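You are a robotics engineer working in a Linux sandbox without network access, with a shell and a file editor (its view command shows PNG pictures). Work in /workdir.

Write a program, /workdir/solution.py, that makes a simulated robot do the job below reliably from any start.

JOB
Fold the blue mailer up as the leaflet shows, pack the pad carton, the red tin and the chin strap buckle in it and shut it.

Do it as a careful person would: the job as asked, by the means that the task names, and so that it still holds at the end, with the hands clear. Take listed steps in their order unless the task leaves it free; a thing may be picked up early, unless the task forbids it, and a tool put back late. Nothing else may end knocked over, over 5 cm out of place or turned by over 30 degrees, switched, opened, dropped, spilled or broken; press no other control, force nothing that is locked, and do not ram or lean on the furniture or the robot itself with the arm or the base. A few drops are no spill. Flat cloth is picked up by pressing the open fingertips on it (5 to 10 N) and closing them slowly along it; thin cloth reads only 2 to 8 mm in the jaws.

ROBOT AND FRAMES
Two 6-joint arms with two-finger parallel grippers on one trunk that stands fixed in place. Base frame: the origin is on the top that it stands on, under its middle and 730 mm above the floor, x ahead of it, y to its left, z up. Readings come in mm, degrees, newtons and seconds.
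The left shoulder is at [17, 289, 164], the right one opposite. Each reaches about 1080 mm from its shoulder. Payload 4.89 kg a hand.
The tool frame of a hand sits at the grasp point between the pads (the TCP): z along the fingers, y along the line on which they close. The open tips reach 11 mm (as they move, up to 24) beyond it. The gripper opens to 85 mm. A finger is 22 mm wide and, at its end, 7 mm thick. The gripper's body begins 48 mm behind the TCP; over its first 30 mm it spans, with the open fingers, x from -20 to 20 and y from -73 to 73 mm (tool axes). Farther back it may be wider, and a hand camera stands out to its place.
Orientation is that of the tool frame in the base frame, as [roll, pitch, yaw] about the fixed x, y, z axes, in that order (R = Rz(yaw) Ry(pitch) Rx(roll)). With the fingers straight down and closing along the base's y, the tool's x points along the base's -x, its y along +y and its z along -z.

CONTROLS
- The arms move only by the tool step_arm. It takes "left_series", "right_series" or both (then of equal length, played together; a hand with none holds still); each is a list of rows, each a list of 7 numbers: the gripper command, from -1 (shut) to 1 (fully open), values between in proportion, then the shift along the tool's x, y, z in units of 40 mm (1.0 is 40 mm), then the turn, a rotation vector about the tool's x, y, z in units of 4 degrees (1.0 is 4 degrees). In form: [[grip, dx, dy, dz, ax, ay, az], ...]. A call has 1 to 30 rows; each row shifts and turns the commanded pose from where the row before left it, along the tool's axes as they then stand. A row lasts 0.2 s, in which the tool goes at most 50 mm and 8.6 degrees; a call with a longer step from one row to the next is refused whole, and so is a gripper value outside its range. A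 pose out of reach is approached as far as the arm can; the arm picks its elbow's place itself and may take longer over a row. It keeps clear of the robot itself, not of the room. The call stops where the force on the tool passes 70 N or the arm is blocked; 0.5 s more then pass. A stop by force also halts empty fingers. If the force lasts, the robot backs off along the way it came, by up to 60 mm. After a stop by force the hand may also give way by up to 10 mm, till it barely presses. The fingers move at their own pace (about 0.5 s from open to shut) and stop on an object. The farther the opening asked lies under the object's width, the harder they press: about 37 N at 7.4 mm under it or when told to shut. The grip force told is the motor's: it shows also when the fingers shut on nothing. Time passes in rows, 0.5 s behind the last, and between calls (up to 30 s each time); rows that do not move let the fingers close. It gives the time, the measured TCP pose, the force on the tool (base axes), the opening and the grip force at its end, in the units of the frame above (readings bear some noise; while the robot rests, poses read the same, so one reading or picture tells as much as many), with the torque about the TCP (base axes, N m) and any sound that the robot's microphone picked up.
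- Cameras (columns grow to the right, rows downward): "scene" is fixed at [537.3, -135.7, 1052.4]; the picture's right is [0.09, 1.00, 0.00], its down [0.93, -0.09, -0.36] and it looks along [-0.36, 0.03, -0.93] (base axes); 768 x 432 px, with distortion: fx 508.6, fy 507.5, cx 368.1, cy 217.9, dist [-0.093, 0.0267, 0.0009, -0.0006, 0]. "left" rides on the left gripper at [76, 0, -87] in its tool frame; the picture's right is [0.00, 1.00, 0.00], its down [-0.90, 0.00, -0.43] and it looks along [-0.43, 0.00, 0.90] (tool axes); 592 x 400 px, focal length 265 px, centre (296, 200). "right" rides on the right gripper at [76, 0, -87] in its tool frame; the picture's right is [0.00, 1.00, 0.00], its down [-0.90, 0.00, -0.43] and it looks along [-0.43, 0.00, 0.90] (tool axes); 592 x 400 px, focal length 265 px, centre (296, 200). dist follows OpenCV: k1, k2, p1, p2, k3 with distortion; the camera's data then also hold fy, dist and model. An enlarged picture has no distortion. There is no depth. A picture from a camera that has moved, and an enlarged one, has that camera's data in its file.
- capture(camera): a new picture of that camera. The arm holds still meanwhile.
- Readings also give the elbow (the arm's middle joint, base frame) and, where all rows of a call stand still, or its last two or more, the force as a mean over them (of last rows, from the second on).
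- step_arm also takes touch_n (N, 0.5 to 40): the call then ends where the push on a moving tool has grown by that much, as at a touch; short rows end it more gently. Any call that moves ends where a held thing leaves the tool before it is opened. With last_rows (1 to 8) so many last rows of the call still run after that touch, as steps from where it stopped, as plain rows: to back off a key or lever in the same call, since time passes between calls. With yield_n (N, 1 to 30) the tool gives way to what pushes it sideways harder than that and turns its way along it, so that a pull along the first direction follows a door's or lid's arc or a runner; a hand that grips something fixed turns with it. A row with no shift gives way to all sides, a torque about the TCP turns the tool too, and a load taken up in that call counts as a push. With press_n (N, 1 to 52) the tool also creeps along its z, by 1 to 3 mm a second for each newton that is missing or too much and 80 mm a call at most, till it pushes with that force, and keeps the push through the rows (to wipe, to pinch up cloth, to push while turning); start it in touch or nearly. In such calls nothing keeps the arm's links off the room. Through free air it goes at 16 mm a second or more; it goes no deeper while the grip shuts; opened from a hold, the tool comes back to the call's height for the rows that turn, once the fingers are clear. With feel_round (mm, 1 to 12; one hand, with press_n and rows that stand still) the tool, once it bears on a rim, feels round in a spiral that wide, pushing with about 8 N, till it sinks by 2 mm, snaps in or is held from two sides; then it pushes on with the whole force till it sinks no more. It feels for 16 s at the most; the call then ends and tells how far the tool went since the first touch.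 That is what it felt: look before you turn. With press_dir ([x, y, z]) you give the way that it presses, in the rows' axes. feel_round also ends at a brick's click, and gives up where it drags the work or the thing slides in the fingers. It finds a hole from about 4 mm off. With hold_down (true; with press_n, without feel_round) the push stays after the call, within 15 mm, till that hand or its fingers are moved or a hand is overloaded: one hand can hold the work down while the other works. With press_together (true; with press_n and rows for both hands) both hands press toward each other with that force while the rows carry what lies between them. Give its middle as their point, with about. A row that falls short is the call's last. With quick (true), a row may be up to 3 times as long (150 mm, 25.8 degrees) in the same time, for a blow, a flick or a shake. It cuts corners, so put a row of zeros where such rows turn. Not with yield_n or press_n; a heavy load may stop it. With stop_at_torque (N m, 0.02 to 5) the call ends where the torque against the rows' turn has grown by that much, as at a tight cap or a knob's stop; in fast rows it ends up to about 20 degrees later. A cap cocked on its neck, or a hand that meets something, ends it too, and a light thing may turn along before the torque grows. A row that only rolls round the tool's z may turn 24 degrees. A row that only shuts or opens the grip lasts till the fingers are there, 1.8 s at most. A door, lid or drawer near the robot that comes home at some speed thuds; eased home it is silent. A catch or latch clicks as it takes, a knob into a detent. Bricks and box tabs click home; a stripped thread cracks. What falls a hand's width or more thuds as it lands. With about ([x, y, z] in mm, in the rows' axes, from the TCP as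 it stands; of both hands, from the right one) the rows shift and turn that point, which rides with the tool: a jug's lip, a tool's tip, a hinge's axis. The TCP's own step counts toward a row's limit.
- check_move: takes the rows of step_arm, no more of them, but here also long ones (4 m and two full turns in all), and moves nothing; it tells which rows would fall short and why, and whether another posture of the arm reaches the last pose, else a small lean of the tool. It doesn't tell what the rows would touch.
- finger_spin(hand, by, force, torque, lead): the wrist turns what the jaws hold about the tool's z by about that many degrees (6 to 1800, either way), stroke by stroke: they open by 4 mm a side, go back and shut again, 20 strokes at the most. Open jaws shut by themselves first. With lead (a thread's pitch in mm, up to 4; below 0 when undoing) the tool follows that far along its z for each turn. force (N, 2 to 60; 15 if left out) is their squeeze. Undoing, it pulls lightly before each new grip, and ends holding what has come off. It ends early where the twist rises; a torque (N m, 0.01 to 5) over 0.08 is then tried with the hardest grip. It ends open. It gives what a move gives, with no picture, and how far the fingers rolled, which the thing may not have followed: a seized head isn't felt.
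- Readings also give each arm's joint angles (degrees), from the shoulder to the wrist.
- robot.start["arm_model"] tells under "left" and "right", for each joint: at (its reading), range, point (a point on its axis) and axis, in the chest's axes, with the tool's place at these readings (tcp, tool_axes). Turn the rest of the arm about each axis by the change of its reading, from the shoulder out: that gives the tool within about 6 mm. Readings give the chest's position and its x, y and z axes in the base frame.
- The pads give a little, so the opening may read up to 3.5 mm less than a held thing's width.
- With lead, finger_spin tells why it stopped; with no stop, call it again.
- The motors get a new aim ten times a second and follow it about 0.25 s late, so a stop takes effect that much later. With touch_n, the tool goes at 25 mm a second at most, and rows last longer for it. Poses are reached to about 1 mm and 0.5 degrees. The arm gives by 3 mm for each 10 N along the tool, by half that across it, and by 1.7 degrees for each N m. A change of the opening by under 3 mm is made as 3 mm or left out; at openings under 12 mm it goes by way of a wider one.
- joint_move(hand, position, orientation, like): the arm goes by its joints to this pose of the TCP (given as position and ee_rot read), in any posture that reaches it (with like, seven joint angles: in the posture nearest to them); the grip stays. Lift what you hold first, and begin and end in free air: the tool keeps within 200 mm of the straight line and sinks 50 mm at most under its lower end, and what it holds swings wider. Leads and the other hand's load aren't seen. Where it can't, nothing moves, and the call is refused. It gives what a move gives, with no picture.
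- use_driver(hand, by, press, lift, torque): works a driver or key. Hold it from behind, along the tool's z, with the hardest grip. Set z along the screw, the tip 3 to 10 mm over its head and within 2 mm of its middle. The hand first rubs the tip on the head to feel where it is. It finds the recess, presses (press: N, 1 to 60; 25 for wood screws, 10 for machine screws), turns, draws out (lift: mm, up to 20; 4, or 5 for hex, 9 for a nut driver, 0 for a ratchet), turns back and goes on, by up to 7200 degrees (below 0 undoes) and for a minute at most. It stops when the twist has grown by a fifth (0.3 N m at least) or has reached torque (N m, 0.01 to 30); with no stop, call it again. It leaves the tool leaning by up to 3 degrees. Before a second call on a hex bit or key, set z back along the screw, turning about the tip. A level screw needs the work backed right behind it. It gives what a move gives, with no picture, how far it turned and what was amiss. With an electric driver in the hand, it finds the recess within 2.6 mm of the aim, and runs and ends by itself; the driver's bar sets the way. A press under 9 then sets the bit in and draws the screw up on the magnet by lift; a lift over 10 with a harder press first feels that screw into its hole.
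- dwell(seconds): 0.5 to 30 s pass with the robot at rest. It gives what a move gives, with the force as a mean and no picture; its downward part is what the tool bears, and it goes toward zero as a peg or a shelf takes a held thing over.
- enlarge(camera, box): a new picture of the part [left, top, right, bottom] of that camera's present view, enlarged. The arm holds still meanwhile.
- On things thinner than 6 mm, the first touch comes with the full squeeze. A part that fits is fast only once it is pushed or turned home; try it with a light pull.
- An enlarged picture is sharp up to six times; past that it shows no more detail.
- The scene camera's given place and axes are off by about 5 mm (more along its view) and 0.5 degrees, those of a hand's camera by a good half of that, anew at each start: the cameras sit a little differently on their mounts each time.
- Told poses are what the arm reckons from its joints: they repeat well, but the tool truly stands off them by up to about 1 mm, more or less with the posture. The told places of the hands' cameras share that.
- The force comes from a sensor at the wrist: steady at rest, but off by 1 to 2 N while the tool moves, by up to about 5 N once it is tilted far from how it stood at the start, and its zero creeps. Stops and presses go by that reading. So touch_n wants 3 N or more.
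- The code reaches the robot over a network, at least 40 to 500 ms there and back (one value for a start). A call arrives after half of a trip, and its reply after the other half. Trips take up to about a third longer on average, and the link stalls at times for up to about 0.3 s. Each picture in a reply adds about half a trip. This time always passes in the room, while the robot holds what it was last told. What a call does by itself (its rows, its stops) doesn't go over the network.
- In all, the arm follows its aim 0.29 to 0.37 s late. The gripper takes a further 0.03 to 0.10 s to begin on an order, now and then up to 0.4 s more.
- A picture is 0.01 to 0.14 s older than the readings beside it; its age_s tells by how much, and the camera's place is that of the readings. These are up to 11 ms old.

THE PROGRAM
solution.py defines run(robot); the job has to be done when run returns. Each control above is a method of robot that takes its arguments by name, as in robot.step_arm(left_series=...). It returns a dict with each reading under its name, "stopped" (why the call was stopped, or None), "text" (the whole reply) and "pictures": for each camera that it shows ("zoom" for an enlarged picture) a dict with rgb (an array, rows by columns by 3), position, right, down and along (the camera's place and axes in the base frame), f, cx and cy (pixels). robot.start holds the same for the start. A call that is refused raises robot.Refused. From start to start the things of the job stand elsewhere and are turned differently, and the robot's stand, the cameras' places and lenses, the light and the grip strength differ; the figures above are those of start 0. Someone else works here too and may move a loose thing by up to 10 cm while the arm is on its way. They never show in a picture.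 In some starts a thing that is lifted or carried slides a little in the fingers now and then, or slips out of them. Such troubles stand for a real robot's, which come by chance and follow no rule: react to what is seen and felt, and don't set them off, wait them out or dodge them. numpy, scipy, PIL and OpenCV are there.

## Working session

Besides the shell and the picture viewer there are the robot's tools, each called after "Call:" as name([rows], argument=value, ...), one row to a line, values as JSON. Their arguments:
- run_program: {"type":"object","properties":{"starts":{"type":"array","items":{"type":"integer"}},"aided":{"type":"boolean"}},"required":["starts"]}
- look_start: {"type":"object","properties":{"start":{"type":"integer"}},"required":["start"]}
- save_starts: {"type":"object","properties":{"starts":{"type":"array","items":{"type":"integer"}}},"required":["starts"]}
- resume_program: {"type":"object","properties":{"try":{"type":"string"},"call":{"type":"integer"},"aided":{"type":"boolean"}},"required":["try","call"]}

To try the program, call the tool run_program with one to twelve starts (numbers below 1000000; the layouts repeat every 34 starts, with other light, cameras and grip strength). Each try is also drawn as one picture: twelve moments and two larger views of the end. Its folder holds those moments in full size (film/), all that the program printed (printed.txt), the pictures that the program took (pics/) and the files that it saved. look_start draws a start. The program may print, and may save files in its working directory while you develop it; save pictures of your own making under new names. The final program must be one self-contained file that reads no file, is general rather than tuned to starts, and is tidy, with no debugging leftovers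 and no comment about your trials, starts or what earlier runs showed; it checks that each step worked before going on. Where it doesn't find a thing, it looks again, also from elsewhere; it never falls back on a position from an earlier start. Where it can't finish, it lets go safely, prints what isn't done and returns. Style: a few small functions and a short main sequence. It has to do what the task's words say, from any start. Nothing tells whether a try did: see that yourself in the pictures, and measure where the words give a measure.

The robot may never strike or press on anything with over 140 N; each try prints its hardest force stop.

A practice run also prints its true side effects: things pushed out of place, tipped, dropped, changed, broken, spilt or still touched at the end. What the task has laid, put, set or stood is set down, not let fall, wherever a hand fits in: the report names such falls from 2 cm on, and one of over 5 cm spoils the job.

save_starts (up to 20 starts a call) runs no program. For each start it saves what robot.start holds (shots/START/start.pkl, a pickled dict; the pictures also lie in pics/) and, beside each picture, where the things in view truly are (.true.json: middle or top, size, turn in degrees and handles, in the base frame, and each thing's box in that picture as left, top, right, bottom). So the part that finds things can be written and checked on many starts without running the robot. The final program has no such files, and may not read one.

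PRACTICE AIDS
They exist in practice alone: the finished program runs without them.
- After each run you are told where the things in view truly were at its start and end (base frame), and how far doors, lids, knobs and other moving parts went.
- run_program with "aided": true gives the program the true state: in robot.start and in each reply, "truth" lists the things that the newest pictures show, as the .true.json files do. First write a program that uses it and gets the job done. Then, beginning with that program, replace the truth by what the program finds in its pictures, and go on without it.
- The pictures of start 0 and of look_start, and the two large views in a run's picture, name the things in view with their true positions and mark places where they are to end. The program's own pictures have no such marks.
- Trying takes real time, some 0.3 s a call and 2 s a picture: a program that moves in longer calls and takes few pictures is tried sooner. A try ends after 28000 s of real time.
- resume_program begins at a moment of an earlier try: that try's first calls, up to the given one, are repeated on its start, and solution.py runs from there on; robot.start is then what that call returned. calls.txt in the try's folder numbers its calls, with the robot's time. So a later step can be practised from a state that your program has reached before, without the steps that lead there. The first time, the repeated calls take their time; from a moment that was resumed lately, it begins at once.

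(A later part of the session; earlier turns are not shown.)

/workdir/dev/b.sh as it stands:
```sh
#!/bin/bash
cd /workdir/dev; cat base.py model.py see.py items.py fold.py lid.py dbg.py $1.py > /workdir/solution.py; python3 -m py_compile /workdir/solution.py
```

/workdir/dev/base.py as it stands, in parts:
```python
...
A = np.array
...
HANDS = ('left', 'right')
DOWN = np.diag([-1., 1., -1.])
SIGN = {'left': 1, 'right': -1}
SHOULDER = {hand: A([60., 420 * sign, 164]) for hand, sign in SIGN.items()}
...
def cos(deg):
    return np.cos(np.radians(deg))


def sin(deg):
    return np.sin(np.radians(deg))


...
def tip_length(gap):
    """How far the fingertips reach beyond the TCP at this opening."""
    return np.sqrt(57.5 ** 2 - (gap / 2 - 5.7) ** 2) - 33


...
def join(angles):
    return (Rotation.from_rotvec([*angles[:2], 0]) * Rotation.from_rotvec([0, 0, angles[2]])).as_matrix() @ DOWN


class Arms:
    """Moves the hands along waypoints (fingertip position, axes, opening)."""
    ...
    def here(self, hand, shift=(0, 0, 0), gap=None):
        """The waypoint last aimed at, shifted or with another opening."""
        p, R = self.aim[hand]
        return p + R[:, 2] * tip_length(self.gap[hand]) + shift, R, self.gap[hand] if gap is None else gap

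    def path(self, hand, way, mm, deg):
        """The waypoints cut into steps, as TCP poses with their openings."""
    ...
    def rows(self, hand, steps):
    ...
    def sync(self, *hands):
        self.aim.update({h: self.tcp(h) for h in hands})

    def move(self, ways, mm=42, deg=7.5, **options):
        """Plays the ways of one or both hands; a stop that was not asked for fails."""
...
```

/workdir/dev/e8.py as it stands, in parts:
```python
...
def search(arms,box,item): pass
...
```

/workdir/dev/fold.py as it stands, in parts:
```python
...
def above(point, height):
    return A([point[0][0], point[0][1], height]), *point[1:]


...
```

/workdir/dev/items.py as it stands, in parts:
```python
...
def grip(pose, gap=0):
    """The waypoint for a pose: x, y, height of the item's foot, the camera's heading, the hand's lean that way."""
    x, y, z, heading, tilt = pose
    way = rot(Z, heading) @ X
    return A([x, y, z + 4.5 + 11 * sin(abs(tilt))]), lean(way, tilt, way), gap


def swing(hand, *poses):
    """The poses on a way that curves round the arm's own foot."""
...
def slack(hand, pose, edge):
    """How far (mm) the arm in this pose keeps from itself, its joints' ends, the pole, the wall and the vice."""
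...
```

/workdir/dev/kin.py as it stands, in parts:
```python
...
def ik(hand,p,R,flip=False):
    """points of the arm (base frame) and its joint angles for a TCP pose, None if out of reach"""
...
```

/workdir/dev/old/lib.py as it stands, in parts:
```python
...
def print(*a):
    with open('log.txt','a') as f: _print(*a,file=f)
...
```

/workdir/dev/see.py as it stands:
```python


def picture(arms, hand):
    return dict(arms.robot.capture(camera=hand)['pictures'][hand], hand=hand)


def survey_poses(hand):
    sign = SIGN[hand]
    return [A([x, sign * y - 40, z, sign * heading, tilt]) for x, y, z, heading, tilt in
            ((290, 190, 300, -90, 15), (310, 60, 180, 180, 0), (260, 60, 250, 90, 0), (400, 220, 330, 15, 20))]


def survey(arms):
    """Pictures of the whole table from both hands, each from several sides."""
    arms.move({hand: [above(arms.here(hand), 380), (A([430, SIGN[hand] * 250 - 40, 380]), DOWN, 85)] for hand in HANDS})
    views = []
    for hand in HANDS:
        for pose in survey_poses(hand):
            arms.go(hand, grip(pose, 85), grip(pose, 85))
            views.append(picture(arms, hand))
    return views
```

Call:
run_program(starts=[35,41,46,39,53,65], aided=true)

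```text
start 35: the program ran to its end; ended at 168 s after 70 calls; force stops 0; side effects: none; picture: runs/041_start35/film.png
truly, at the start (base frame, mm): blue mailer middle [194.0, -32.0, 2.0], turned 75.0 degrees; blue mailer inside top [191.0, -31.0, 3.0], turned 75.0 degrees; red tin middle [192.0, 347.0, 9.0], turned 174.0 degrees; chin strap buckle middle [277.0, 378.0, 8.0], turned 140.0 degrees; vice screw bar middle [380.0, 528.0, 216.0], turned to -0.0 degrees (shut 0.0, open 200.0); vice jaw middle [380.0, 603.0, 240.0], slid to -0.0 (shut 0.0, open 80.0); sanding block middle [710.0, 728.0, 185.0], turned -6.0 degrees; blue mailer right front ear middle [308.0, 56.0, 2.0], turned to -0.0 degrees (shut 90.0, open 0.0); blue mailer front wall middle [279.0, -55.0, 2.0], turned to 0.0 degrees (shut 90.0, open 0.0)
truly, at the end (base frame, mm): blue mailer middle [195.0, -33.0, 2.0], turned 75.0 degrees; pad carton middle [255.0, -359.0, 9.0], turned -142.0 degrees; blue mailer inside top [191.0, -32.0, 3.0], turned 75.0 degrees; red tin middle [216.0, 298.0, 9.0], turned 174.0 degrees; chin strap buckle middle [275.0, 377.0, 8.0], turned 109.0 degrees; blue mailer back wall middle [109.0, -10.0, 2.0], turned to 0.0 degrees (shut 90.0, open 0.0); blue mailer right outer wall middle [227.0, 88.0, 2.0], turned to 0.0 degrees (shut 90.0, open 0.0); blue mailer right back ear middle [141.0, 101.0, 2.0], turned to 0.0 degrees (shut 90.0, open 0.0); blue mailer front wall middle [279.0, -56.0, 2.0], turned to 0.0 degrees (shut 90.0, open 0.0); blue mailer right wall top middle [236.0, 122.0, 2.0], turned to -0.0 degrees (shut 90.0, open 0.0); blue mailer right front ear middle [308.0, 56.0, 2.0], turned to 0.0 degrees (shut 90.0, open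 0.0); blue mailer right inner wall middle [245.0, 155.0, 2.0], turned to -0.0 degrees (shut 90.0, open 0.0); blue mailer lid middle [26.0, 13.0, 2.0], turned to -0.0 degrees (shut 90.0, open 0.0); blue mailer left outer wall middle [162.0, -153.0, 2.0], turned to 0.0 degrees (shut 90.0, open 0.0); blue mailer right lid wing middle [53.0, 114.0, 2.0], turned to 0.0 degrees (shut 90.0, open 0.0); blue mailer left back ear middle [81.0, -121.0, 2.0], turned to 0.0 degrees (shut 90.0, open 0.0)
truly, parts that move: vice screw bar turns from 0 (shut) to 200 (open) degrees: -0 at the start, -0 to -0 on the way, -0 at the end; vice jaw slides from 0 (shut) to 80 (open) mm: -0 at the start, -0 to -0 on the way, -0 at the end; blue mailer right front ear turns from 90 (shut) to 0 (open) degrees: -0 at the start, -0 to -0 on the way, 0 at the end; blue mailer front wall turns from 90 (shut) to 0 (open) degrees: 0 at the start, 0 to 0 on the way, 0 at the end; blue mailer right inner wall turns from 90 (shut) to 0 (open) degrees: 0 at the start, 0 to 0 on the way, -0 at the end; blue mailer right wall top turns from 90 (shut) to 0 (open) degrees: 0 at the start, 0 to 0 on the way, -0 at the end; blue mailer left front ear turns from 90 (shut) to 0 (open) degrees: -0 at the start, -0 to -0 on the way, -0 at the end; blue mailer right outer wall turns from 90 (shut) to 0 (open) degrees: -0 at the start, -0 to -0 on the way, 0 at the end

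start 41: the program ran to its end; ended at 46 s after 23 calls; force stops 0; side effects: none; picture: runs/041_start41/film.png
truly, at the start (base frame, mm): blue mailer middle [163.0, -19.0, 2.0], turned 77.0 degrees; pad carton middle [116.0, -305.0, 9.0], turned 159.0 degrees; blue mailer inside top [159.0, -18.0, 3.0], turned 77.0 degrees; red tin middle [106.0, 224.0, 9.0], turned 50.0 degrees; chin strap buckle middle [332.0, 166.0, 8.0], turned 38.0 degrees; vice screw bar middle [380.0, 528.0, 216.0], turned to -0.0 degrees (shut 0.0, open 200.0); vice jaw middle [380.0, 602.0, 240.0], slid to -0.0 (shut 0.0, open 80.0); sanding block middle [710.0, 728.0, 185.0], turned -6.0 degrees
truly, at the end (base frame, mm): blue mailer middle [163.0, -19.0, 2.0], turned 77.0 degrees; pad carton middle [116.0, -305.0, 9.0], turned 159.0 degrees; blue mailer inside top [159.0, -18.0, 3.0], turned 77.0 degrees; red tin middle [106.0, 224.0, 9.0], turned 50.0 degrees; chin strap buckle middle [332.0, 166.0, 8.0], turned 38.0 degrees; blue mailer left inner wall middle [118.0, -207.0, 2.0], turned to 0.0 degrees (shut 90.0, open 0.0); blue mailer left wall top middle [126.0, -174.0, 2.0], turned to 0.0 degrees (shut 90.0, open 0.0); blue mailer left outer wall middle [134.0, -140.0, 2.0], turned to -0.0 degrees (shut 90.0, open 0.0); blue mailer left front ear middle [220.0, -150.0, 2.0], turned to -0.0 degrees (shut 90.0, open 0.0); blue mailer left back ear middle [52.0, -110.0, 2.0], turned to 0.0 degrees (shut 90.0, open 0.0); blue mailer left lid wing middle [-32.0, -80.0, 2.0], turned to 0.0 degrees (shut 90.0, open 0.0); blue mailer front wall middle [248.0, -39.0, 2.0], turned to 0.0 degrees (shut 90.0, open 0.0); blue mailer back wall middle [77.0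, 2.0, 2.0], turned to -0.0 degrees (shut 90.0, open 0.0); blue mailer lid middle [-7.0, 22.0, 2.0], turned to -0.0 degrees (shut 90.0, open 0.0); vice screw bar middle [380.0, 528.0, 216.0], turned to -0.0 degrees (shut 0.0, open 200.0); blue mailer right front ear middle [274.0, 73.0, 2.0], turned to -0.0 degrees (shut 90.0, open 0.0)
truly, parts that move: vice screw bar turns from 0 (shut) to 200 (open) degrees: -0 at the start, -0 to -0 on the way, -0 at the end; vice jaw slides from 0 (shut) to 80 (open) mm: -0 at the start, -0 to -0 on the way, -0 at the end; blue mailer right front ear turns from 90 (shut) to 0 (open) degrees: -0 at the start, -0 to -0 on the way, -0 at the end; blue mailer right inner wall turns from 90 (shut) to 0 (open) degrees: 0 at the start, 0 to 0 on the way, 0 at the end; blue mailer right wall top turns from 90 (shut) to 0 (open) degrees: 0 at the start, 0 to 0 on the way, 0 at the end; blue mailer right outer wall turns from 90 (shut) to 0 (open) degrees: -0 at the start, -0 to -0 on the way, -0 at the end; blue mailer right back ear turns from 90 (shut) to 0 (open) degrees: 0 at the start, 0 to 0 on the way, 0 at the end; blue mailer front wall turns from 90 (shut) to 0 (open) degrees: 0 at the start, 0 to 0 on the way, 0 at the end

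start 46: the program ran to its end; ended at 78 s after 37 calls; force stops 0; side effects: none; picture: runs/041_start46/film.png
truly, at the start (base frame, mm): blue mailer middle [210.0, 54.0, 2.0], turned 118.0 degrees; pad carton middle [127.0, -238.0, 9.0], turned -128.0 degrees; blue mailer inside top [207.0, 52.0, 3.0], turned 118.0 degrees; red tin middle [213.0, 283.0, 9.0], turned 141.0 degrees; vice jaw middle [380.0, 552.0, 240.0], slid to -0.0 (shut 0.0, open 80.0); vice screw bar middle [380.0, 478.0, 216.0], turned to -0.0 degrees (shut 0.0, open 200.0); sanding block middle [710.0, 678.0, 185.0], turned -6.0 degrees; blue mailer left front ear middle [340.0, -8.0, 2.0], turned to -0.0 degrees (shut 90.0, open 0.0); blue mailer front wall middle [288.0, 95.0, 2.0], turned to 0.0 degrees (shut 90.0, open 0.0); blue mailer left outer wall middle [268.0, -57.0, 2.0], turned to -0.0 degrees (shut 90.0, open 0.0); blue mailer left wall top middle [284.0, -88.0, 2.0], turned to 0.0 degrees (shut 90.0, open 0.0); blue mailer left inner wall middle [300.0, -118.0, 2.0], turned to 0.0 degrees (shut 90.0, open 0.0); masking tape middle [615.0, 838.0, 183.0], turned -90.0 degrees; left finishing bench drawer middle [671.0, 746.0, 48.0], slid to 0.0 (shut 0.0, open 415.0); blue mailer right front ear middle [234.0, 196.0, 2.0], turned to -0.0 degrees (shut 90.0, open 0.0); blue mailer left back ear middle [187.0, -88.0, 2.0], turned to 0.0 degrees (shut 90.0, open 0.0)
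truly, at the end (base frame, mm): blue mailer middle [210.0, 54.0, 2.0], turned 118.0 degrees; pad carton middle [256.0, -358.0, 9.0], turned -128.0 degrees; blue mailer inside top [207.0, 52.0, 3.0], turned 118.0 degrees; red tin middle [213.0, 283.0, 9.0], turned 141.0 degrees; chin strap buckle middle [37.0, 292.0, 8.0], turned -39.0 degrees; blue mailer right front ear middle [234.0, 196.0, 2.0], turned to -0.0 degrees (shut 90.0, open 0.0); blue mailer right inner wall middle [120.0, 226.0, 2.0], turned to 0.0 degrees (shut 90.0, open 0.0); blue mailer right wall top middle [136.0, 196.0, 2.0], turned to 0.0 degrees (shut 90.0, open 0.0); blue mailer right outer wall middle [152.0, 165.0, 2.0], turned to -0.0 degrees (shut 90.0, open 0.0); blue mailer front wall middle [288.0, 95.0, 2.0], turned to 0.0 degrees (shut 90.0, open 0.0); blue mailer right back ear middle [80.0, 116.0, 2.0], turned to 0.0 degrees (shut 90.0, open 0.0); blue mailer left inner wall middle [300.0, -118.0, 2.0], turned to 0.0 degrees (shut 90.0, open 0.0); blue mailer left wall top middle [284.0, -88.0, 2.0], turned to 0.0 degrees (shut 90.0, open 0.0); blue mailer left outer wall middle [268.0, -57.0, 2.0], turned to -0.0 degrees (shut 90.0, open 0.0); blue mailer left back ear middle [187.0, -88.0, 2.0], turned to 0.0 degrees (shut 90.0, open 0.0); blue mailer back wall middle [132.0, 13.0, 2.0], turned to -0.0 degrees (shut 90.0, open 0.0)
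truly, parts that move: vice jaw slides from 0 (shut) to 80 (open) mm: -0 at the start, -0 to -0 on the way, -0 at the end; vice screw bar turns from 0 (shut) to 200 (open) degrees: -0 at the start, -0 to -0 on the way, -0 at the end; blue mailer left front ear turns from 90 (shut) to 0 (open) degrees: -0 at the start, -0 to -0 on the way, -0 at the end; blue mailer front wall turns from 90 (shut) to 0 (open) degrees: 0 at the start, 0 to 0 on the way, 0 at the end; blue mailer left outer wall turns from 90 (shut) to 0 (open) degrees: -0 at the start, -0 to -0 on the way, -0 at the end; blue mailer left wall top turns from 90 (shut) to 0 (open) degrees: 0 at the start, 0 to 0 on the way, 0 at the end; blue mailer left inner wall turns from 90 (shut) to 0 (open) degrees: 0 at the start, 0 to 0 on the way, 0 at the end; left finishing bench drawer slides from 0 (shut) to 415 (open) mm: 0 at the start, 0 to 0 on the way, 0 at the end

start 39: the program ran to its end; ended at 46 s after 23 calls; force stops 0; side effects: none; picture: runs/041_start39/film.png
truly, at the start (base frame, mm): blue mailer middle [225.0, 10.0, 2.0], turned 103.0 degrees; pad carton middle [142.0, -269.0, 9.0], turned 165.0 degrees; blue mailer inside top [221.0, 9.0, 3.0], turned 103.0 degrees; red tin middle [64.0, 159.0, 9.0], turned 12.0 degrees; chin strap buckle middle [267.0, 283.0, 8.0], turned -141.0 degrees; vice screw bar middle [380.0, 528.0, 216.0], turned to -0.0 degrees (shut 0.0, open 200.0); vice jaw middle [380.0, 602.0, 240.0], slid to -0.0 (shut 0.0, open 80.0); blue mailer left front ear middle [336.0, -82.0, 2.0], turned to -0.0 degrees (shut 90.0, open 0.0); blue mailer left inner wall middle [269.0, -179.0, 2.0], turned to 0.0 degrees (shut 90.0, open 0.0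); blue mailer left wall top middle [261.0, -146.0, 2.0], turned to 0.0 degrees (shut 90.0, open 0.0); blue mailer front wall middle [311.0, 30.0, 2.0], turned to 0.0 degrees (shut 90.0, open 0.0); blue mailer left outer wall middle [253.0, -112.0, 2.0], turned to -0.0 degrees (shut 90.0, open 0.0); sanding block middle [710.0, 728.0, 185.0], turned -6.0 degrees
truly, at the end (base frame, mm): blue mailer middle [225.0, 10.0, 2.0], turned 103.0 degrees; pad carton middle [142.0, -269.0, 9.0], turned 165.0 degrees; blue mailer inside top [221.0, 9.0, 3.0], turned 103.0 degrees; red tin middle [64.0, 159.0, 9.0], turned 12.0 degrees; chin strap buckle middle [267.0, 283.0, 8.0], turned -141.0 degrees; blue mailer left back ear middle [167.0, -121.0, 2.0], turned to 0.0 degrees (shut 90.0, open 0.0); blue mailer left lid wing middle [79.0, -132.0, 2.0], turned to 0.0 degrees (shut 90.0, open 0.0); blue mailer left inner wall middle [269.0, -179.0, 2.0], turned to 0.0 degrees (shut 90.0, open 0.0); blue mailer left wall top middle [261.0, -146.0, 2.0], turned to 0.0 degrees (shut 90.0, open 0.0); blue mailer left outer wall middle [253.0, -112.0, 2.0], turned to -0.0 degrees (shut 90.0, open 0.0); blue mailer lid middle [55.0, -29.0, 2.0], turned to -0.0 degrees (shut 90.0, open 0.0); blue mailer back wall middle [139.0, -10.0, 2.0], turned to -0.0 degrees (shut 90.0, open 0.0); blue mailer left front ear middle [336.0, -82.0, 2.0], turned to -0.0 degrees (shut 90.0, open 0.0); blue mailer tuck flap middle [-25.0, -48.0, 2.0], turned to -0.0 degrees (shut 90.0, open 0.0); blue mailer front wall middle [311.0, 30.0, 2.0], turned to 0.0 degrees (shut 90.0, open 0.0); blue mailer right lid wing middle [31.0, 73.0, 2.0], turned to 0.0 degrees (shut 90.0, open 0.0)
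truly, parts that move: vice screw bar turns from 0 (shut) to 200 (open) degrees: -0 at the start, -0 to -0 on the way, -0 at the end; vice jaw slides from 0 (shut) to 80 (open) mm: -0 at the start, -0 to -0 on the way, -0 at the end; blue mailer left front ear turns from 90 (shut) to 0 (open) degrees: -0 at the start, -0 to -0 on the way, -0 at the end; blue mailer left inner wall turns from 90 (shut) to 0 (open) degrees: 0 at the start, 0 to 0 on the way, 0 at the end; blue mailer left wall top turns from 90 (shut) to 0 (open) degrees: 0 at the start, 0 to 0 on the way, 0 at the end; blue mailer front wall turns from 90 (shut) to 0 (open) degrees: 0 at the start, 0 to 0 on the way, 0 at the end; blue mailer left outer wall turns from 90 (shut) to 0 (open) degrees: -0 at the start, -0 to -0 on the way, -0 at the end; blue mailer right front ear turns from 90 (shut) to 0 (open) degrees: -0 at the start, -0 to -0 on the way, -0 at the end

start 53: the program ran to its end; ended at 51 s after 23 calls; force stops 0; side effects: none; picture: runs/041_start53/film.png
truly, at the start (base frame, mm): blue mailer middle [235.0, 5.0, 2.0], turned 86.0 degrees; pad carton middle [194.0, -347.0, 9.0], turned 107.0 degrees; blue mailer inside top [231.0, 5.0, 3.0], turned 86.0 degrees; red tin middle [348.0, 203.0, 9.0], turned 27.0 degrees; chin strap buckle middle [209.0, 327.0, 8.0], turned -52.0 degrees; vice screw bar middle [430.0, 478.0, 216.0], turned to -0.0 degrees (shut 0.0, open 200.0); vice jaw middle [430.0, 553.0, 240.0], slid to -0.0 (shut 0.0, open 80.0); sanding block middle [760.0, 678.0, 185.0], turned -6.0 degrees; blue mailer left front ear middle [314.0, -116.0, 2.0], turned to -0.0 degrees (shut 90.0, open 0.0); blue mailer front wall middle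 [322.0, -1.0, 2.0], turned to 0.0 degrees (shut 90.0, open 0.0); blue mailer left inner wall middle [222.0, -189.0, 2.0], turned to 0.0 degrees (shut 90.0, open 0.0); blue mailer left wall top middle [224.0, -155.0, 2.0], turned to 0.0 degrees (shut 90.0, open 0.0); blue mailer left outer wall middle [227.0, -120.0, 2.0], turned to -0.0 degrees (shut 90.0, open 0.0)
truly, at the end (base frame, mm): blue mailer middle [235.0, 5.0, 2.0], turned 86.0 degrees; pad carton middle [194.0, -347.0, 9.0], turned 107.0 degrees; blue mailer inside top [231.0, 5.0, 3.0], turned 86.0 degrees; red tin middle [348.0, 203.0, 9.0], turned 27.0 degrees; chin strap buckle middle [209.0, 327.0, 8.0], turned -52.0 degrees; blue mailer left inner wall middle [222.0, -189.0, 2.0], turned to 0.0 degrees (shut 90.0, open 0.0); blue mailer left wall top middle [224.0, -155.0, 2.0], turned to 0.0 degrees (shut 90.0, open 0.0); blue mailer left outer wall middle [227.0, -120.0, 2.0], turned to -0.0 degrees (shut 90.0, open 0.0); blue mailer left back ear middle [141.0, -105.0, 2.0], turned to 0.0 degrees (shut 90.0, open 0.0); blue mailer left front ear middle [314.0, -116.0, 2.0], turned to -0.0 degrees (shut 90.0, open 0.0); blue mailer left lid wing middle [54.0, -89.0, 2.0], turned to 0.0 degrees (shut 90.0, open 0.0); vice screw bar middle [430.0, 478.0, 216.0], turned to -0.0 degrees (shut 0.0, open 200.0); blue mailer back wall middle [147.0, 10.0, 2.0], turned to -0.0 degrees (shut 90.0, open 0.0); blue mailer front wall middle [322.0, -1.0, 2.0], turned to 0.0 degrees (shut 90.0, open 0.0); blue mailer right front ear middle [328.0, 114.0, 2.0], turned to -0.0 degrees (shut 90.0, open 0.0); blue mailer lid middle [60.0, 16.0, 2.0], turned to -0.0 degrees (shut 90.0, open 0.0)
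truly, parts that move: vice screw bar turns from 0 (shut) to 200 (open) degrees: -0 at the start, -0 to -0 on the way, -0 at the end; vice jaw slides from 0 (shut) to 80 (open) mm: -0 at the start, -0 to -0 on the way, -0 at the end; blue mailer left front ear turns from 90 (shut) to 0 (open) degrees: -0 at the start, -0 to -0 on the way, -0 at the end; blue mailer front wall turns from 90 (shut) to 0 (open) degrees: 0 at the start, 0 to 0 on the way, 0 at the end; blue mailer left inner wall turns from 90 (shut) to 0 (open) degrees: 0 at the start, 0 to 0 on the way, 0 at the end; blue mailer left wall top turns from 90 (shut) to 0 (open) degrees: 0 at the start, 0 to 0 on the way, 0 at the end; blue mailer left outer wall turns from 90 (shut) to 0 (open) degrees: -0 at the start, -0 to -0 on the way, -0 at the end; blue mailer right front ear turns from 90 (shut) to 0 (open) degrees: -0 at the start, -0 to -0 on the way, -0 at the end

start 65: the program ran to its end; ended at 132 s after 69 calls; force stops 0; side effects: none; picture: runs/041_start65/film.png
truly, at the start (base frame, mm): blue mailer middle [280.0, -154.0, 2.0], turned 71.0 degrees; pad carton middle [280.0, -492.0, 9.0], turned -48.0 degrees; blue mailer inside top [276.0, -152.0, 3.0], turned 71.0 degrees; red tin middle [316.0, 119.0, 9.0], turned 178.0 degrees; chin strap buckle middle [149.0, 129.0, 8.0], turned -116.0 degrees; blue mailer left front ear middle [323.0, -291.0, 2.0], turned to -0.0 degrees (shut 90.0, open 0.0); blue mailer left inner wall middle [215.0, -337.0, 2.0], turned to 0.0 degrees (shut 90.0, open 0.0); blue mailer left wall top middle [227.0, -304.0, 2.0], turned to 0.0 degrees (shut 90.0, open 0.0); blue mailer left outer wall middle [238.0, -272.0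, 2.0], turned to -0.0 degrees (shut 90.0, open 0.0); blue mailer right front ear middle [399.0, -74.0, 2.0], turned to -0.0 degrees (shut 90.0, open 0.0); blue mailer right inner wall middle [344.0, 30.0, 2.0], turned to 0.0 degrees (shut 90.0, open 0.0); blue mailer right wall top middle [333.0, -3.0, 2.0], turned to 0.0 degrees (shut 90.0, open 0.0); blue mailer front wall middle [362.0, -183.0, 2.0], turned to 0.0 degrees (shut 90.0, open 0.0); blue mailer right outer wall middle [321.0, -36.0, 2.0], turned to -0.0 degrees (shut 90.0, open 0.0)
truly, at the end (base frame, mm): blue mailer middle [280.0, -154.0, 2.0], turned 71.0 degrees; pad carton middle [286.0, -463.0, 9.0], turned -78.0 degrees; blue mailer inside top [276.0, -152.0, 3.0], turned 71.0 degrees; red tin middle [324.0, 279.0, 9.0], turned -152.0 degrees; chin strap buckle middle [105.0, 218.0, 8.0], turned -116.0 degrees; blue mailer back wall middle [196.0, -124.0, 2.0], turned to 0.0 degrees (shut 90.0, open 0.0); blue mailer right outer wall middle [321.0, -36.0, 2.0], turned to 0.0 degrees (shut 90.0, open 0.0); blue mailer right back ear middle [236.0, -16.0, 2.0], turned to 0.0 degrees (shut 90.0, open 0.0); blue mailer front wall middle [362.0, -183.0, 2.0], turned to 0.0 degrees (shut 90.0, open 0.0); blue mailer right wall top middle [333.0, -3.0, 2.0], turned to -0.0 degrees (shut 90.0, open 0.0); blue mailer right front ear middle [400.0, -74.0, 2.0], turned to 0.0 degrees (shut 90.0, open 0.0); blue mailer right inner wall middle [344.0, 30.0, 2.0], turned to -0.0 degrees (shut 90.0, open 0.0); blue mailer lid middle [115.0, -96.0, 2.0], turned to 0.0 degrees (shut 90.0, open 0.0); blue mailer left outer wall middle [238.0, -272.0, 2.0], turned to 0.0 degrees (shut 90.0, open 0.0); blue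 mailer right lid wing middle [150.0, 4.0, 2.0], turned to 0.0 degrees (shut 90.0, open 0.0); blue mailer left back ear middle [160.0, -233.0, 2.0], turned to 0.0 degrees (shut 90.0, open 0.0)
truly, parts that move: blue mailer left front ear turns from 90 (shut) to 0 (open) degrees: -0 at the start, -0 to -0 on the way, -0 at the end; blue mailer left inner wall turns from 90 (shut) to 0 (open) degrees: 0 at the start, 0 to 0 on the way, 0 at the end; blue mailer left wall top turns from 90 (shut) to 0 (open) degrees: 0 at the start, 0 to 0 on the way, 0 at the end; blue mailer left outer wall turns from 90 (shut) to 0 (open) degrees: -0 at the start, -0 to -0 on the way, 0 at the end; blue mailer right front ear turns from 90 (shut) to 0 (open) degrees: -0 at the start, -0 to -0 on the way, 0 at the end; blue mailer right inner wall turns from 90 (shut) to 0 (open) degrees: 0 at the start, 0 to 0 on the way, -0 at the end; blue mailer right wall top turns from 90 (shut) to 0 (open) degrees: 0 at the start, 0 to 0 on the way, -0 at the end; blue mailer front wall turns from 90 (shut) to 0 (open) degrees: 0 at the start, 0 to 0 on the way, 0 at the end
```

```bash
cd /workdir; for n in 35 41 46 39 53 65; do echo == $n; grep -v "^#.*down\|NOTE" runs/041_start$n/log.txt | sed -E 's/\|.*//' | cut -c1-190; done
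```

```text
== 35
items 3 350.0
pad carton hold 8 [  13. -264.    0.  127.   25.] 48 True [0. 0.] 0.0
#24 gripped 39.4 t=55 r[-271.1 115.8 11.4] F[0.9 -0.6 1.1] g46.8 
  MOVED 25 pad carton [11.0, -263.0, 13.0] -53.0 -> [255.0, -359.0, 37.0] -142.0 0
#25 carried 8 [ 255. -360.    0.   37.   25.] t=61 r[-301.3 -143.4 34.6] F[0.3 -0.0 -0.2] g46.8 
  MOVED 26 pad carton [255.0, -359.0, 37.0] -142.0 -> [255.0, -359.0, 25.0] -142.0 0
  MOVED 27 pad carton [255.0, -359.0, 25.0] -142.0 -> [255.0, -359.0, 9.0] -142.0 0
  landed [0. 1.] 1.0
red tin hold 17 [192. 347.   0. 294.  25.] 44 True [0. 0.] 0
#39 gripped 40.4 t=96 l[365.9 99.4 10.1] F[0.5 0.7 -1.9] g44.0 
  MOVED 40 red tin [193.0, 346.0, 14.0] 174.0 -> [216.0, 298.0, 38.0] 174.0 0
#40 carried 8 [215. 300.   0. 294.  25.] t=98 l[325.3 65.1 33.7] F[0.7 -0.1 -1.7] g44.0 
  MOVED 41 red tin [216.0, 298.0, 38.0] 174.0 -> [216.0, 298.0, 26.0] 174.0 0
  MOVED 42 red tin [216.0, 298.0, 26.0] 174.0 -> [216.0, 298.0, 10.0] 174.0 0
  landed [ 1. -2.] 0.0
chin strap buckle hold -4 [277. 378.   0. 320.  25.] 37 True [0. 0.] 0.0
#53 gripped 40.9 t=126 l[416.7 26.1 8.7] F[0.7 -0.5 -1.9] g36.9 
  MOVED 54 chin strap buckle [278.0, 376.0, 12.0] 140.0 -> [276.0, 378.0, 36.0] 110.0 0
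#54 carried 0 [275. 380.   0. 290.  25.] t=128 l[418.5 28.1 32.9] F[1.0 -0.7 -1.5] g36.9 
  MOVED 55 chin strap buckle [276.0, 378.0, 36.0] 110.0 -> [276.0, 378.0, 24.0] 110.0 0
  MOVED 56 chin strap buckle [276.0, 378.0, 24.0] 110.0 -> [275.0, 378.0, 8.0] 109.0 0
  landed [ 0. -3.] -1.0
#67 held t=160 l[34.8 14.5 5.2] F[0.8 2.8 18.5] g0.0 r[-206.5 -268.1 170.1] F[-0.1 -0.1 0.1] g0.0 
real 102.88107657432556 167.8
== 41
items 3 350.0
pad carton hold 17 [ 116. -305.    0.  429.   25.] 80 True [0. 0.] 0.0
FAILED a pose is out of reach
real 27.69637894630432 45.8
== 46
items 3 350.0
pad carton hold 17 [ 127. -238.    0.   52.   15.] 48 True [0. 0.] 0.0
#24 gripped 25.7 t=48 r[-218.3 210.3 8.3] F[-0.5 -0.1 -0.5] g47.1 
  MOVED 25 pad carton [128.0, -236.0, 14.0] -128.0 -> [256.0, -358.0, 38.0] -128.0 0
#25 carried 8 [ 255. -360.    0.   52.   15.] t=51 r[-386.3 154.1 32.5] F[-0.0 -0.2 -0.8] g47.1 
  MOVED 26 pad carton [256.0, -358.0, 38.0] -128.0 -> [256.0, -358.0, 26.0] -128.0 0
  MOVED 27 pad carton [256.0, -358.0, 26.0] -128.0 -> [256.0, -358.0, 10.0] -128.0 0
  landed [1. 2.] 0.0
red tin hold 12 [213. 283.   0. 261.  15.] 44 True [0. 0.] 0
FAILED a pose is out of reach
real 46.11383676528931 77.9
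== 39
items 3 350.0
pad carton hold 13 [ 142. -269.    0.  435.   15.] 80 True [0. 0.] 0.0
FAILED a pose is out of reach
real 26.98634171485901 46.4
== 53
items 3 400.0
pad carton hold 13 [ 194. -347.    0.  287.  -45.] 48 True [0. 0.] 0.0
FAILED a pose is out of reach
real 28.800151824951172 51.2
== 65
items 3 400.0
pad carton hold 59 [ 280. -492.    0.  132.  -35.] 48 True [0. 0.] 0.0
#24 gripped 19.7 t=46 r[-319.4 -110.3 11.1] F[1.2 -0.4 -1.2] g47.1 
  MOVED 25 pad carton [282.0, -494.0, 13.0] -48.0 -> [286.0, -463.0, 37.0] -78.0 0
#25 carried 8 [ 285. -460.    0.  102.  -35.] t=49 r[-288.0 -105.0 35.4] F[0.4 -1.5 -0.8] g47.1 
  MOVED 26 pad carton [286.0, -463.0, 37.0] -78.0 -> [285.0, -462.0, 26.0] -78.0 0
  MOVED 27 pad carton [285.0, -462.0, 26.0] -78.0 -> [285.0, -463.0, 10.0] -78.0 0
  landed [ 1. -3.] 0.0
red tin hold 56 [316. 119.   0. 178.  15.] 44 True [0. 0.] 0
#38 gripped 27.7 t=74 l[270.4 54.6 8.5] F[-0.2 -0.7 0.0] g44.4 
  MOVED 39 red tin [315.0, 120.0, 12.0] 178.0 -> [324.0, 279.0, 37.0] -152.0 0
#39 carried 8 [325. 280.   0. 208.  15.] t=76 l[425.0 98.7 32.6] F[-0.5 -0.6 -0.2] g44.4 
  MOVED 40 red tin [324.0, 279.0, 37.0] -152.0 -> [324.0, 279.0, 25.0] -152.0 0
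  MOVED 41 red tin [324.0, 279.0, 25.0] -152.0 -> [324.0, 279.0, 9.0] -152.0 0
  landed [-1. -1.] 0.0
chin strap buckle hold 28 [ 149.  129.    0. -116.   15.] 37 True [0. 0.] 0.0
#52 gripped 23.5 t=96 l[225.4 215.7 7.2] F[0.0 0.0 -0.9] g36.8 
  MOVED 53 chin strap buckle [149.0, 128.0, 12.0] -116.0 -> [105.0, 218.0, 36.0] -116.0 0
#53 carried 8 [ 105.  220.    0. -116.   15.] t=98 l[296.7 286.5 31.2] F[-0.3 -0.3 -0.8] g36.8 
  MOVED 54 chin strap buckle [105.0, 218.0, 36.0] -116.0 -> [104.0, 218.0, 24.0] -116.0 0
  MOVED 55 chin strap buckle [104.0, 218.0, 24.0] -116.0 -> [105.0, 218.0, 8.0] -116.0 0
  landed [ 0. -2.] 0.0
#66 held t=125 l[35.0 14.5 5.4] F[1.6 3.0 20.7] g0.0 r[-98.9 -160.3 170.3] F[0.1 -0.4 -0.1] g0.0 
real 81.90423464775085 131.8
```

```bash
cd /workdir; for n in 41 46 39 53; do echo == $n; grep "NOTE\|STOP" runs/041_start$n/log.txt | cut -c1-260; tail -3 runs/041_start$n/calls.txt | cut -c1-250; done
```

```text
== 41
  NOTE 23 right hand out of reach, approached as far as the arm can: row 7 (row 7: the arm would meet the robot's body; short by 5.0 mm and 0.0 degrees)
21 42.3 s capture
22 43.6 s step_arm
23 45.8 s step_arm
== 46
  NOTE 37 left hand out of reach, approached as far as the arm can: row 7 (row 7: the arm would meet the robot's body; short by 5.0 mm and 0.0 degrees)
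35 74.4 s capture
36 75.8 s step_arm
37 77.9 s step_arm
== 39
  NOTE 23 right hand out of reach, approached as far as the arm can: row 6 (row 6: the arm would meet the robot's body; short by 5.0 mm and 0.0 degrees)
21 43.0 s capture
22 44.4 s step_arm
23 46.4 s step_arm
== 53
  NOTE 23 right hand out of reach, approached as far as the arm can: row 6 (row 6: the arm would meet the robot's body; short by 5.0 mm and 0.0 degrees)
21 47.4 s capture
22 49.0 s step_arm
23 51.2 s step_arm
```

```bash
cd /workdir; cat > dev/e9.py <<'E'
def run(robot):
    arms=Arms(robot); out=[]
    arms.move({hand: [above(arms.here(hand), 380), (A([430, SIGN[hand] * 250 - 40, 380]), DOWN, 70)] for hand in HANDS})
    arms.move({hand: [grip(A([380,SIGN[hand]*260,200,SIGN[hand]*-90,15]),70)] for hand in HANDS})
    for hand,azs in(('right',(25,90)),('left',(-55,))):
      s=-SIGN[hand]; x0,y0,_=SHOULDER[hand]
      for az in azs:
        for tilt,rels in((15,range(-20,181,25)),(25,range(-20,91,22)),(35,range(-20,91,22)),(-35,range(100,261,25)),(-45,range(100,261,25))):
          for rel in rels:
            for z in((0,30,90) if az==25 else (0,)):
                arms.sync(hand); steps=[]
                P=[A([x0+r*cos(az),y0+r*sin(az),z,az+s*rel,tilt]) for r in np.linspace(300,100,26)]
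                pre=swing(hand,A([380,SIGN[hand]*260,200,SIGN[hand]*-90,15]),P[0]); pre=[pre[int(i)] for i in np.linspace(0,len(pre)-1,6)[1:-1]]
                for p in pre+P:
                    tip,R,g=grip(p,70); steps.append((tip-R[:,2]*tip_length(g),R,g))
                t=robot.check_move(**{hand+'_series':arms.rows(hand,steps)})['text']
                with open('scan.txt','a') as f: print(json.dumps([hand,az,tilt,rel,z,t]),file=f)
E
dev/b.sh e9
```

```text
(no output)
```

Call:
run_program(starts=[0])

```text
start 0: the program ran to its end; ended at 29 s after 177 calls; force stops 0; side effects: none; picture: runs/042_start0/film.png
truly, at the start (base frame, mm): blue mailer middle [175.0, -87.0, 2.0], turned 60.0 degrees; pad carton middle [214.0, -429.0, 9.0], turned 128.0 degrees; blue mailer inside top [171.0, -85.0, 3.0], turned 60.0 degrees; red tin middle [255.0, 253.0, 9.0], turned 139.0 degrees; chin strap buckle middle [161.0, 295.0, 8.0], turned -29.0 degrees; vice screw bar middle [380.0, 428.0, 216.0], turned to -0.0 degrees (shut 0.0, open 200.0); blue mailer right inner wall middle [272.0, 81.0, 2.0], turned to 0.0 degrees (shut 90.0, open 0.0); blue mailer right front ear middle [307.0, -31.0, 2.0], turned to -0.0 degrees (shut 90.0, open 0.0); blue mailer right wall top middle [255.0, 51.0, 2.0], turned to 0.0 degrees (shut 90.0, open 0.0); vice jaw middle [380.0, 502.0, 240.0], slid to -0.0 (shut 0.0, open 80.0); blue mailer right outer wall middle [237.0, 21.0, 2.0], turned to -0.0 degrees (shut 90.0, open 0.0)
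truly, at the end (base frame, mm): blue mailer middle [175.0, -87.0, 2.0], turned 60.0 degrees; pad carton middle [214.0, -429.0, 9.0], turned 128.0 degrees; blue mailer inside top [171.0, -85.0, 3.0], turned 60.0 degrees; red tin middle [255.0, 253.0, 9.0], turned 139.0 degrees; chin strap buckle middle [161.0, 295.0, 8.0], turned -29.0 degrees; vice screw bar middle [380.0, 428.0, 216.0], turned to -0.0 degrees (shut 0.0, open 200.0); vice jaw middle [380.0, 502.0, 240.0], slid to -0.0 (shut 0.0, open 80.0); blue mailer front wall middle [251.0, -131.0, 2.0], turned to 0.0 degrees (shut 90.0, open 0.0); blue mailer left front ear middle [192.0, -230.0, 2.0], turned to -0.0 degrees (shut 90.0, open 0.0); blue mailer right inner wall middle [272.0, 81.0, 2.0], turned to 0.0 degrees (shut 90.0, open 0.0); blue mailer right front ear middle [307.0, -31.0, 2.0], turned to -0.0 degrees (shut 90.0, open 0.0); blue mailer right wall top middle [255.0, 51.0, 2.0], turned to 0.0 degrees (shut 90.0, open 0.0); blue mailer left outer wall middle [112.0, -195.0, 2.0], turned to -0.0 degrees (shut 90.0, open 0.0); blue mailer right outer wall middle [237.0, 21.0, 2.0], turned to -0.0 degrees (shut 90.0, open 0.0); blue mailer left wall top middle [95.0, -226.0, 2.0], turned to 0.0 degrees (shut 90.0, open 0.0); blue mailer right back ear middle [157.0, 56.0, 2.0], turned to 0.0 degrees (shut 90.0, open 0.0)
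truly, parts that move: vice screw bar turns from 0 (shut) to 200 (open) degrees: -0 at the start, -0 to -0 on the way, -0 at the end; blue mailer right inner wall turns from 90 (shut) to 0 (open) degrees: 0 at the start, 0 to 0 on the way, 0 at the end; blue mailer right front ear turns from 90 (shut) to 0 (open) degrees: -0 at the start, -0 to -0 on the way, -0 at the end; blue mailer right wall top turns from 90 (shut) to 0 (open) degrees: 0 at the start, 0 to 0 on the way, 0 at the end; vice jaw slides from 0 (shut) to 80 (open) mm: -0 at the start, -0 to -0 on the way, -0 at the end; blue mailer right outer wall turns from 90 (shut) to 0 (open) degrees: -0 at the start, -0 to -0 on the way, -0 at the end; blue mailer front wall turns from 90 (shut) to 0 (open) degrees: 0 at the start, 0 to 0 on the way, 0 at the end; blue mailer left front ear turns from 90 (shut) to 0 (open) degrees: -0 at the start, -0 to -0 on the way, -0 at the end
```

```bash
cd /workdir; cat > tmp/g4.py <<'E'
import sys,json,re; sys.path[:0]=['/workdir/dev']
exec(''.join(open(f'/workdir/dev/{f}.py').read() for f in('base','model','items')))
from kin import ik
D=[]
for l in open('/workdir/runs/042_start0/scan.txt'):
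    hand,az,tilt,rel,z,t=json.loads(l); m=re.search(r'\(row (\d+): ([^;]*)',t)
    if not m: print('none',hand,az,tilt,rel,z,t[:60]); continue
    row=int(m.group(1)); r=300-8*(row-5); s=-SIGN[hand]; x0,y0,_=SHOULDER[hand]
    D.append((hand,az,tilt,rel,z,row,r,m.group(2)))
if __name__=='__main__':
  last=None
  for hand,az,tilt,rel,z,row,r,why in D:
    s=-SIGN[hand]; x0,y0,_=SHOULDER[hand]; r+=4
    p=A([x0+r*cos(az),y0+r*sin(az),z,az+s*rel,tilt]); tip,R,_=grip(p); o=ik(hand,tip-R[:,2]*18,R)
    w=tip-260*R[:,2]
    if (hand,az,tilt,rel)!=last: print(f'\n{hand[0]} az{az} t{tilt} rel{rel}',end=' ')
    last=hand,az,tilt,rel
    print(f"| z{z} r{r if row>4 else 'PRE'} w{np.hypot(w[0]-x0,w[1]-y0):.0f} s{slack(hand,p,-1000) if 0 else slack(hand,p,250):.0f} q3={o[0][2] if o else 0:.0f} {'' if 'body' in why else why[:25]}",end='')
E
python3 tmp/g4.py | grep -v "^r az90 t-\|^l az-55 t-"
```

```text
none right 25 35 2 0 every row is in reach
none right 25 -35 175 0 every row is in reach
none right 25 -45 175 0 every row is in reach
none right 25 -45 200 90 every row is in reach
none right 90 -35 175 0 every row is in reach
none left -55 35 2 0 every row is in reach
none left -55 35 24 0 every row is in reach
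none left -55 -35 175 0 every row is in reach
none left -55 -45 175 0 every row is in reach
none left -55 -45 200 0 every row is in reach

r az25 t15 rel-20 | z0 r168 w232 s14 q3=159 | z30 r152 w216 s7 q3=157 | z90 r152 w216 s18 q3=149 
r az25 t15 rel5 | z0 r168 w235 s13 q3=159 | z30 r144 w211 s14 q3=158 | z90 r160 w227 s26 q3=149 
r az25 t15 rel30 | z0 r184 w245 s15 q3=159 | z30 r152 w213 s15 q3=159 | z90 r160 w221 s19 q3=150 
r az25 t15 rel55 | z0 r208 w253 s16 q3=159 | z30 r184 w229 s18 q3=158 | z90 r160 w206 s9 q3=152 
r az25 t15 rel80 | z0 r240 w260 s16 q3=159 | z30 r216 w237 s16 q3=159 | z90 r160 w184 s-0 q3=155 
r az25 t15 rel105 | z0 r272 w263 s14 q3=159 | z30 r248 w240 s12 q3=160 | z90 r184 w179 s2 q3=157 
r az25 t15 rel130 | z0 r296 w258 s8 q3=160 | z30 r288 w250 s15 q3=159 | z90 r232 w196 s16 q3=157 
r az25 t15 rel155 | z0 r304 w245 s-3 q3=163 | z30 r304 w245 s11 q3=160 | z90 r256 w197 s16 q3=157 
r az25 t15 rel180 | z0 r304 w237 s-7 q3=163 | z30 r304 w237 s7 q3=161 | z90 r248 w181 s5 q3=157 
r az25 t25 rel-20 | z0 r120 w226 s5 q3=159 | z30 r128 w234 s12 q3=155 | z90 r136 w242 s23 q3=147 
r az25 t25 rel2 | z0 r120 w230 s12 q3=160 | z30 r120 w230 s17 q3=156 | z90 r136 w246 s26 q3=147 
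r az25 t25 rel24 | z0 r136 w241 s15 q3=159 | z30 r120 w225 s14 q3=157 | z90 r136 w241 s22 q3=148 
r az25 t25 rel46 | z0 r160 w249 s15 q3=159 | z30 r128 w219 s14 q3=159 | z90 r128 w219 s4 q3=151 
r az25 t25 rel68 | z0 r200 w262 s17 q3=159 | z30 r168 w233 s14 q3=159 | z90 r136 w204 s0 q3=154 
r az25 t25 rel90 | z0 r240 w264 s12 q3=160 | z30 r224 w249 s15 q3=159 | z90 r152 w188 s3 q3=157 
r az25 t35 rel-20 | z0 r104 w249 s17 q3=156 | z30 r112 w257 s24 q3=152 | z90 r120 w265 s18 q3=145 
r az25 t35 rel2 | z30 r104 w253 s23 q3=153 | z90 r120 w269 s28 q3=145 
r az25 t35 rel24 | z0 r112 w256 s23 q3=157 | z30 r120 w263 s31 q3=153 | z90 r112 w256 s18 q3=147 
r az25 t35 rel46 | z0 r128 w255 s20 q3=158 | z30 r136 w263 s37 q3=154 | z90 r104 w234 s1 q3=150 
r az25 t35 rel68 | z0 r160 w256 s13 q3=159 | z30 r136 w236 s15 q3=159 | z90 r128 w230 s10 q3=152 
r az25 t35 rel90 | z0 r224 w269 s12 q3=160 | z30 r208 w256 s14 q3=159 | z90 r144 w207 s7 q3=157 
r az25 t-35 rel100 | z0 r200 w269 s3 q3=154 | z30 r200 w269 s1 q3=151 | z90 r200 w269 s21 q3=144 
r az25 t-35 rel125 | z0 r168 w281 s5 q3=152 | z30 r168 w281 s4 q3=149 | z90 r144 w260 s9 q3=145 
r az25 t-35 rel150 | z0 r136 w275 s3 q3=153 | z30 r136 w275 s2 q3=150 | z90 r128 w268 s19 q3=144 
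r az25 t-35 rel175 | z30 r104 w253 s-9 q3=153 | z90 r120 w269 s25 q3=145 
r az25 t-35 rel200 | z0 r104 w249 s4 q3=158 | z30 r120 w265 s19 q3=153 | z90 r112 w257 s19 q3=147 
r az25 t-35 rel225 | z0 r120 w249 s16 q3=159 | z30 r128 w256 s29 q3=155 | z90 r104 w234 s1 q3=150 
r az25 t-35 rel250 | z0 r168 w260 s15 q3=159 | z30 r144 w240 s16 q3=159 | z90 r128 w227 s8 q3=153 
r az25 t-45 rel100 | z0 r192 w288 s8 q3=151 | z30 r192 w288 s7 q3=148 | z90 r200 w294 s17 q3=142 
r az25 t-45 rel125 | z0 r144 w291 s6 q3=150 | z30 r144 w291 s5 q3=148 | z90 r144 w291 s14 q3=142 
r az25 t-45 rel150 | z0 r104 w279 s-0 q3=152 | z30 r120 w294 s13 q3=148 | z90 r120 w294 s17 q3=142 
r az25 t-45 rel175 | z30 r104 w288 s16 q3=149 | z90 r104 w288 s17 q3=143 
r az25 t-45 rel200 | z0 r104 w284 s19 q3=152 | z30 r112 w292 s27 q3=149 
r az25 t-45 rel225 | z0 r120 w282 s23 q3=154 | z30 r128 w289 s31 q3=150 | z90 r104 w268 s7 q3=147 
r az25 t-45 rel250 | z0 r144 w270 s23 q3=157 | z30 r136 w263 s29 q3=156 | z90 r120 w252 s13 q3=151 
r az90 t15 rel-20 | z0 r168 w232 s14 q3=159 
r az90 t15 rel5 | z0 r168 w235 s13 q3=159 
r az90 t15 rel30 | z0 r304 w364 s-48 q3=142 
r az90 t15 rel55 | z0 r208 w253 s16 q3=159 
r az90 t15 rel80 | z0 r240 w260 s16 q3=159 
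r az90 t15 rel105 | z0 r272 w263 s14 q3=159 
r az90 t15 rel130 | z0 r304 w266 s13 q3=159 
r az90 t15 rel155 | z0 r304 w245 s-3 q3=163 
r az90 t15 rel180 | z0 r304 w237 s-7 q3=163 
r az90 t25 rel-20 | z0 r120 w226 s5 q3=159 
r az90 t25 rel2 | z0 r128 w238 s17 q3=159 
r az90 t25 rel24 | z0 r304 w407 s-68 q3=135 
r az90 t25 rel46 | z0 r304 w388 s-46 q3=139 
r az90 t25 rel68 | z0 r200 w262 s17 q3=159 
r az90 t25 rel90 | z0 r240 w264 s12 q3=160 
r az90 t35 rel-20 | z0 r104 w249 s17 q3=156 
r az90 t35 rel2 | z0 r304 w453 s-28 q3=127 
r az90 t35 rel24 | z0 r304 w444 s-75 q3=129 
r az90 t35 rel46 | z0 r304 w421 s-42 q3=133 
r az90 t35 rel68 | z0 r304 w386 s-20 q3=140 
r az90 t35 rel90 | z0 r224 w269 s12 q3=160 
l az-55 t15 rel-20 | z0 r168 w232 s5 q3=159 
l az-55 t15 rel5 | z0 r168 w235 s7 q3=159 
l az-55 t15 rel30 | z0 r184 w245 s11 q3=159 
l az-55 t15 rel55 | z0 r208 w253 s4 q3=159 
l az-55 t15 rel80 | z0 r240 w260 s-5 q3=159 
l az-55 t15 rel105 | z0 r272 w263 s-15 q3=159 
l az-55 t15 rel130 | z0 r296 w258 s-24 q3=160 
l az-55 t15 rel155 | z0 r304 w245 s-17 q3=163 
l az-55 t15 rel180 | z0 r304 w237 s-8 q3=163 
l az-55 t25 rel-20 | z0 r120 w226 s5 q3=159 
l az-55 t25 rel2 | z0 r120 w230 s8 q3=160 
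l az-55 t25 rel24 | z0 r136 w241 s15 q3=159 
l az-55 t25 rel46 | z0 r160 w249 s9 q3=159 
l az-55 t25 rel68 | z0 r200 w262 s6 q3=159 
l az-55 t25 rel90 | z0 r240 w264 s1 q3=160 
l az-55 t35 rel-20 | z0 r104 w249 s-20 q3=156 
l az-55 t35 rel46 | z0 r120 w248 s12 q3=159 
l az-55 t35 rel68 | z0 r160 w256 s13 q3=159 
l az-55 t35 rel90 | z0 r224 w269 s12 q3=160 
```

```bash
cd /workdir; cat > tmp/g5.py <<'E'
import sys; sys.path[:0]=['/workdir/tmp']
import g4
from g4 import *
keep=[]
def ap(a,b):
    M=cdist(a[:,:3],b[:,:3])-a[:,3:]-b[:,3]
    if len(a)==27: keep.append(M.reshape(3,9,-1,9).min((1,3)))
    return M.min()
g4.apart=ap
rows=[]
for hand,az,tilt,rel,z,row,r,why in D:
    if hand!='right' or az!=25 or row<6: continue
    x0,y0,_=SHOULDER[hand]; r+=4
    p=A([x0+r*cos(az),y0+r*sin(az),z,az+rel,tilt]); tip,R,_=grip(p); o=ik(hand,tip-R[:,2]*18,R)
    g4.slack(hand,p,250); rows.append((keep[-1].ravel(),o[0][2]))
M=A([m for m,q in rows]); Q=A([q for m,q in rows]); own=Q<158.3
from scipy.optimize import differential_evolution
def cost(x):
    s=(M-x).min(1); 
    return np.sum(np.where(s[own]>0,6*s[own]**2,s[own]**2))+np.sum(np.minimum(s[~own],0)**2)+.002*np.sum(x**2)
r=differential_evolution(cost,[(-10,70)]*M.shape[1],seed=0,maxiter=300,tol=1e-4)
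np.set_printoptions(suppress=True,precision=0,linewidth=200)
print(r.x.reshape(3,-1)); s=(M-r.x).min(1); print(s[own]); print(s[~own]); print(np.bincount((M-r.x).argmin(1)[own],minlength=18).reshape(3,-1))
def cost2(x): return cost((x[:3,None]+x[3:]).ravel())
r=differential_evolution(cost2,[(-20,40)]*9,seed=0,maxiter=300,tol=1e-4); print(r.x); s=(M-(r.x[:3,None]+r.x[3:]).ravel()).min(1); print(s[own]); print(s[~own])
E
python3 tmp/g5.py | grep -v none
```

```text
[[ 0.  0. 21. 36.  0. -0.]
 [ 0. -0. -0. 31.  0.  0.]
 [ 0. 45. 41.  0. 30.  0.]]
[  0.  -3.  -9.   3.  -3.  -7.  -5.  -8.   5.   4.  -3.   0.   1.  -6.   3.  -6.   1.  -8.  -1.   0. -11.  -3.  -4.  -5.   5.  -5.   3.  -5.   1.   9. -23.  -8.  -2.  -6.  -7.  -2.  -7.  -8. -11.
  -0.  -1.  -4.  -6.   3. -11.   5.  -3.   1. -22.  -8.  -1.  -2.  -6.  -6.  -7.  -9. -14.   2.  -6.  -4.  -6.  -9.  -2.  -5.   3. -21.   9.   0. -15.]
[23. 32. 42. -5. 59. 24. 85. 53. 99. 77. 92. 78.  1.  9. 17. 31. -1. 63. 31. 85. 69. 24.  0. 72. 57. -6. 32.  8.]
[[ 0  0  2 28  0  0]
 [ 0  0  0 10  0  0]
 [ 0  1 14  0 14  0]]
[ 11. -10.  19.  -6.  -6.  24.  25.  11.  13.]
[  0.  -4. -11.   2.  -4.  -8.  -6.  -7.   5.   5.  -3.  -1.   0.  -7.   2.  -7.   0. -10.  -6. -14. -10.  -3.  -2.  -5.   7.  -4.   3.  -4.   2.   9. -22.  -7. -16.  -5.  -6.  -3.  -7.  -8. -13.
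   0.  -1.  -4.  -9.   6. -10.   5.  -3.   2. -22.  -8.  -1.  -2.  -7.  -5.  -7. -11. -13.   2.  -5.  -3.  -3.  -9.  -1.  -5.   3. -20.   9.   1. -15.]
[17. 31. 41. -6. 58. 23. 74. 51. 96. 72. 96. 79.  2.  9. 17. 32. -0. 53. 23. 71. 55. 25.  1. 58. 43. -6. 29.  8.]
```

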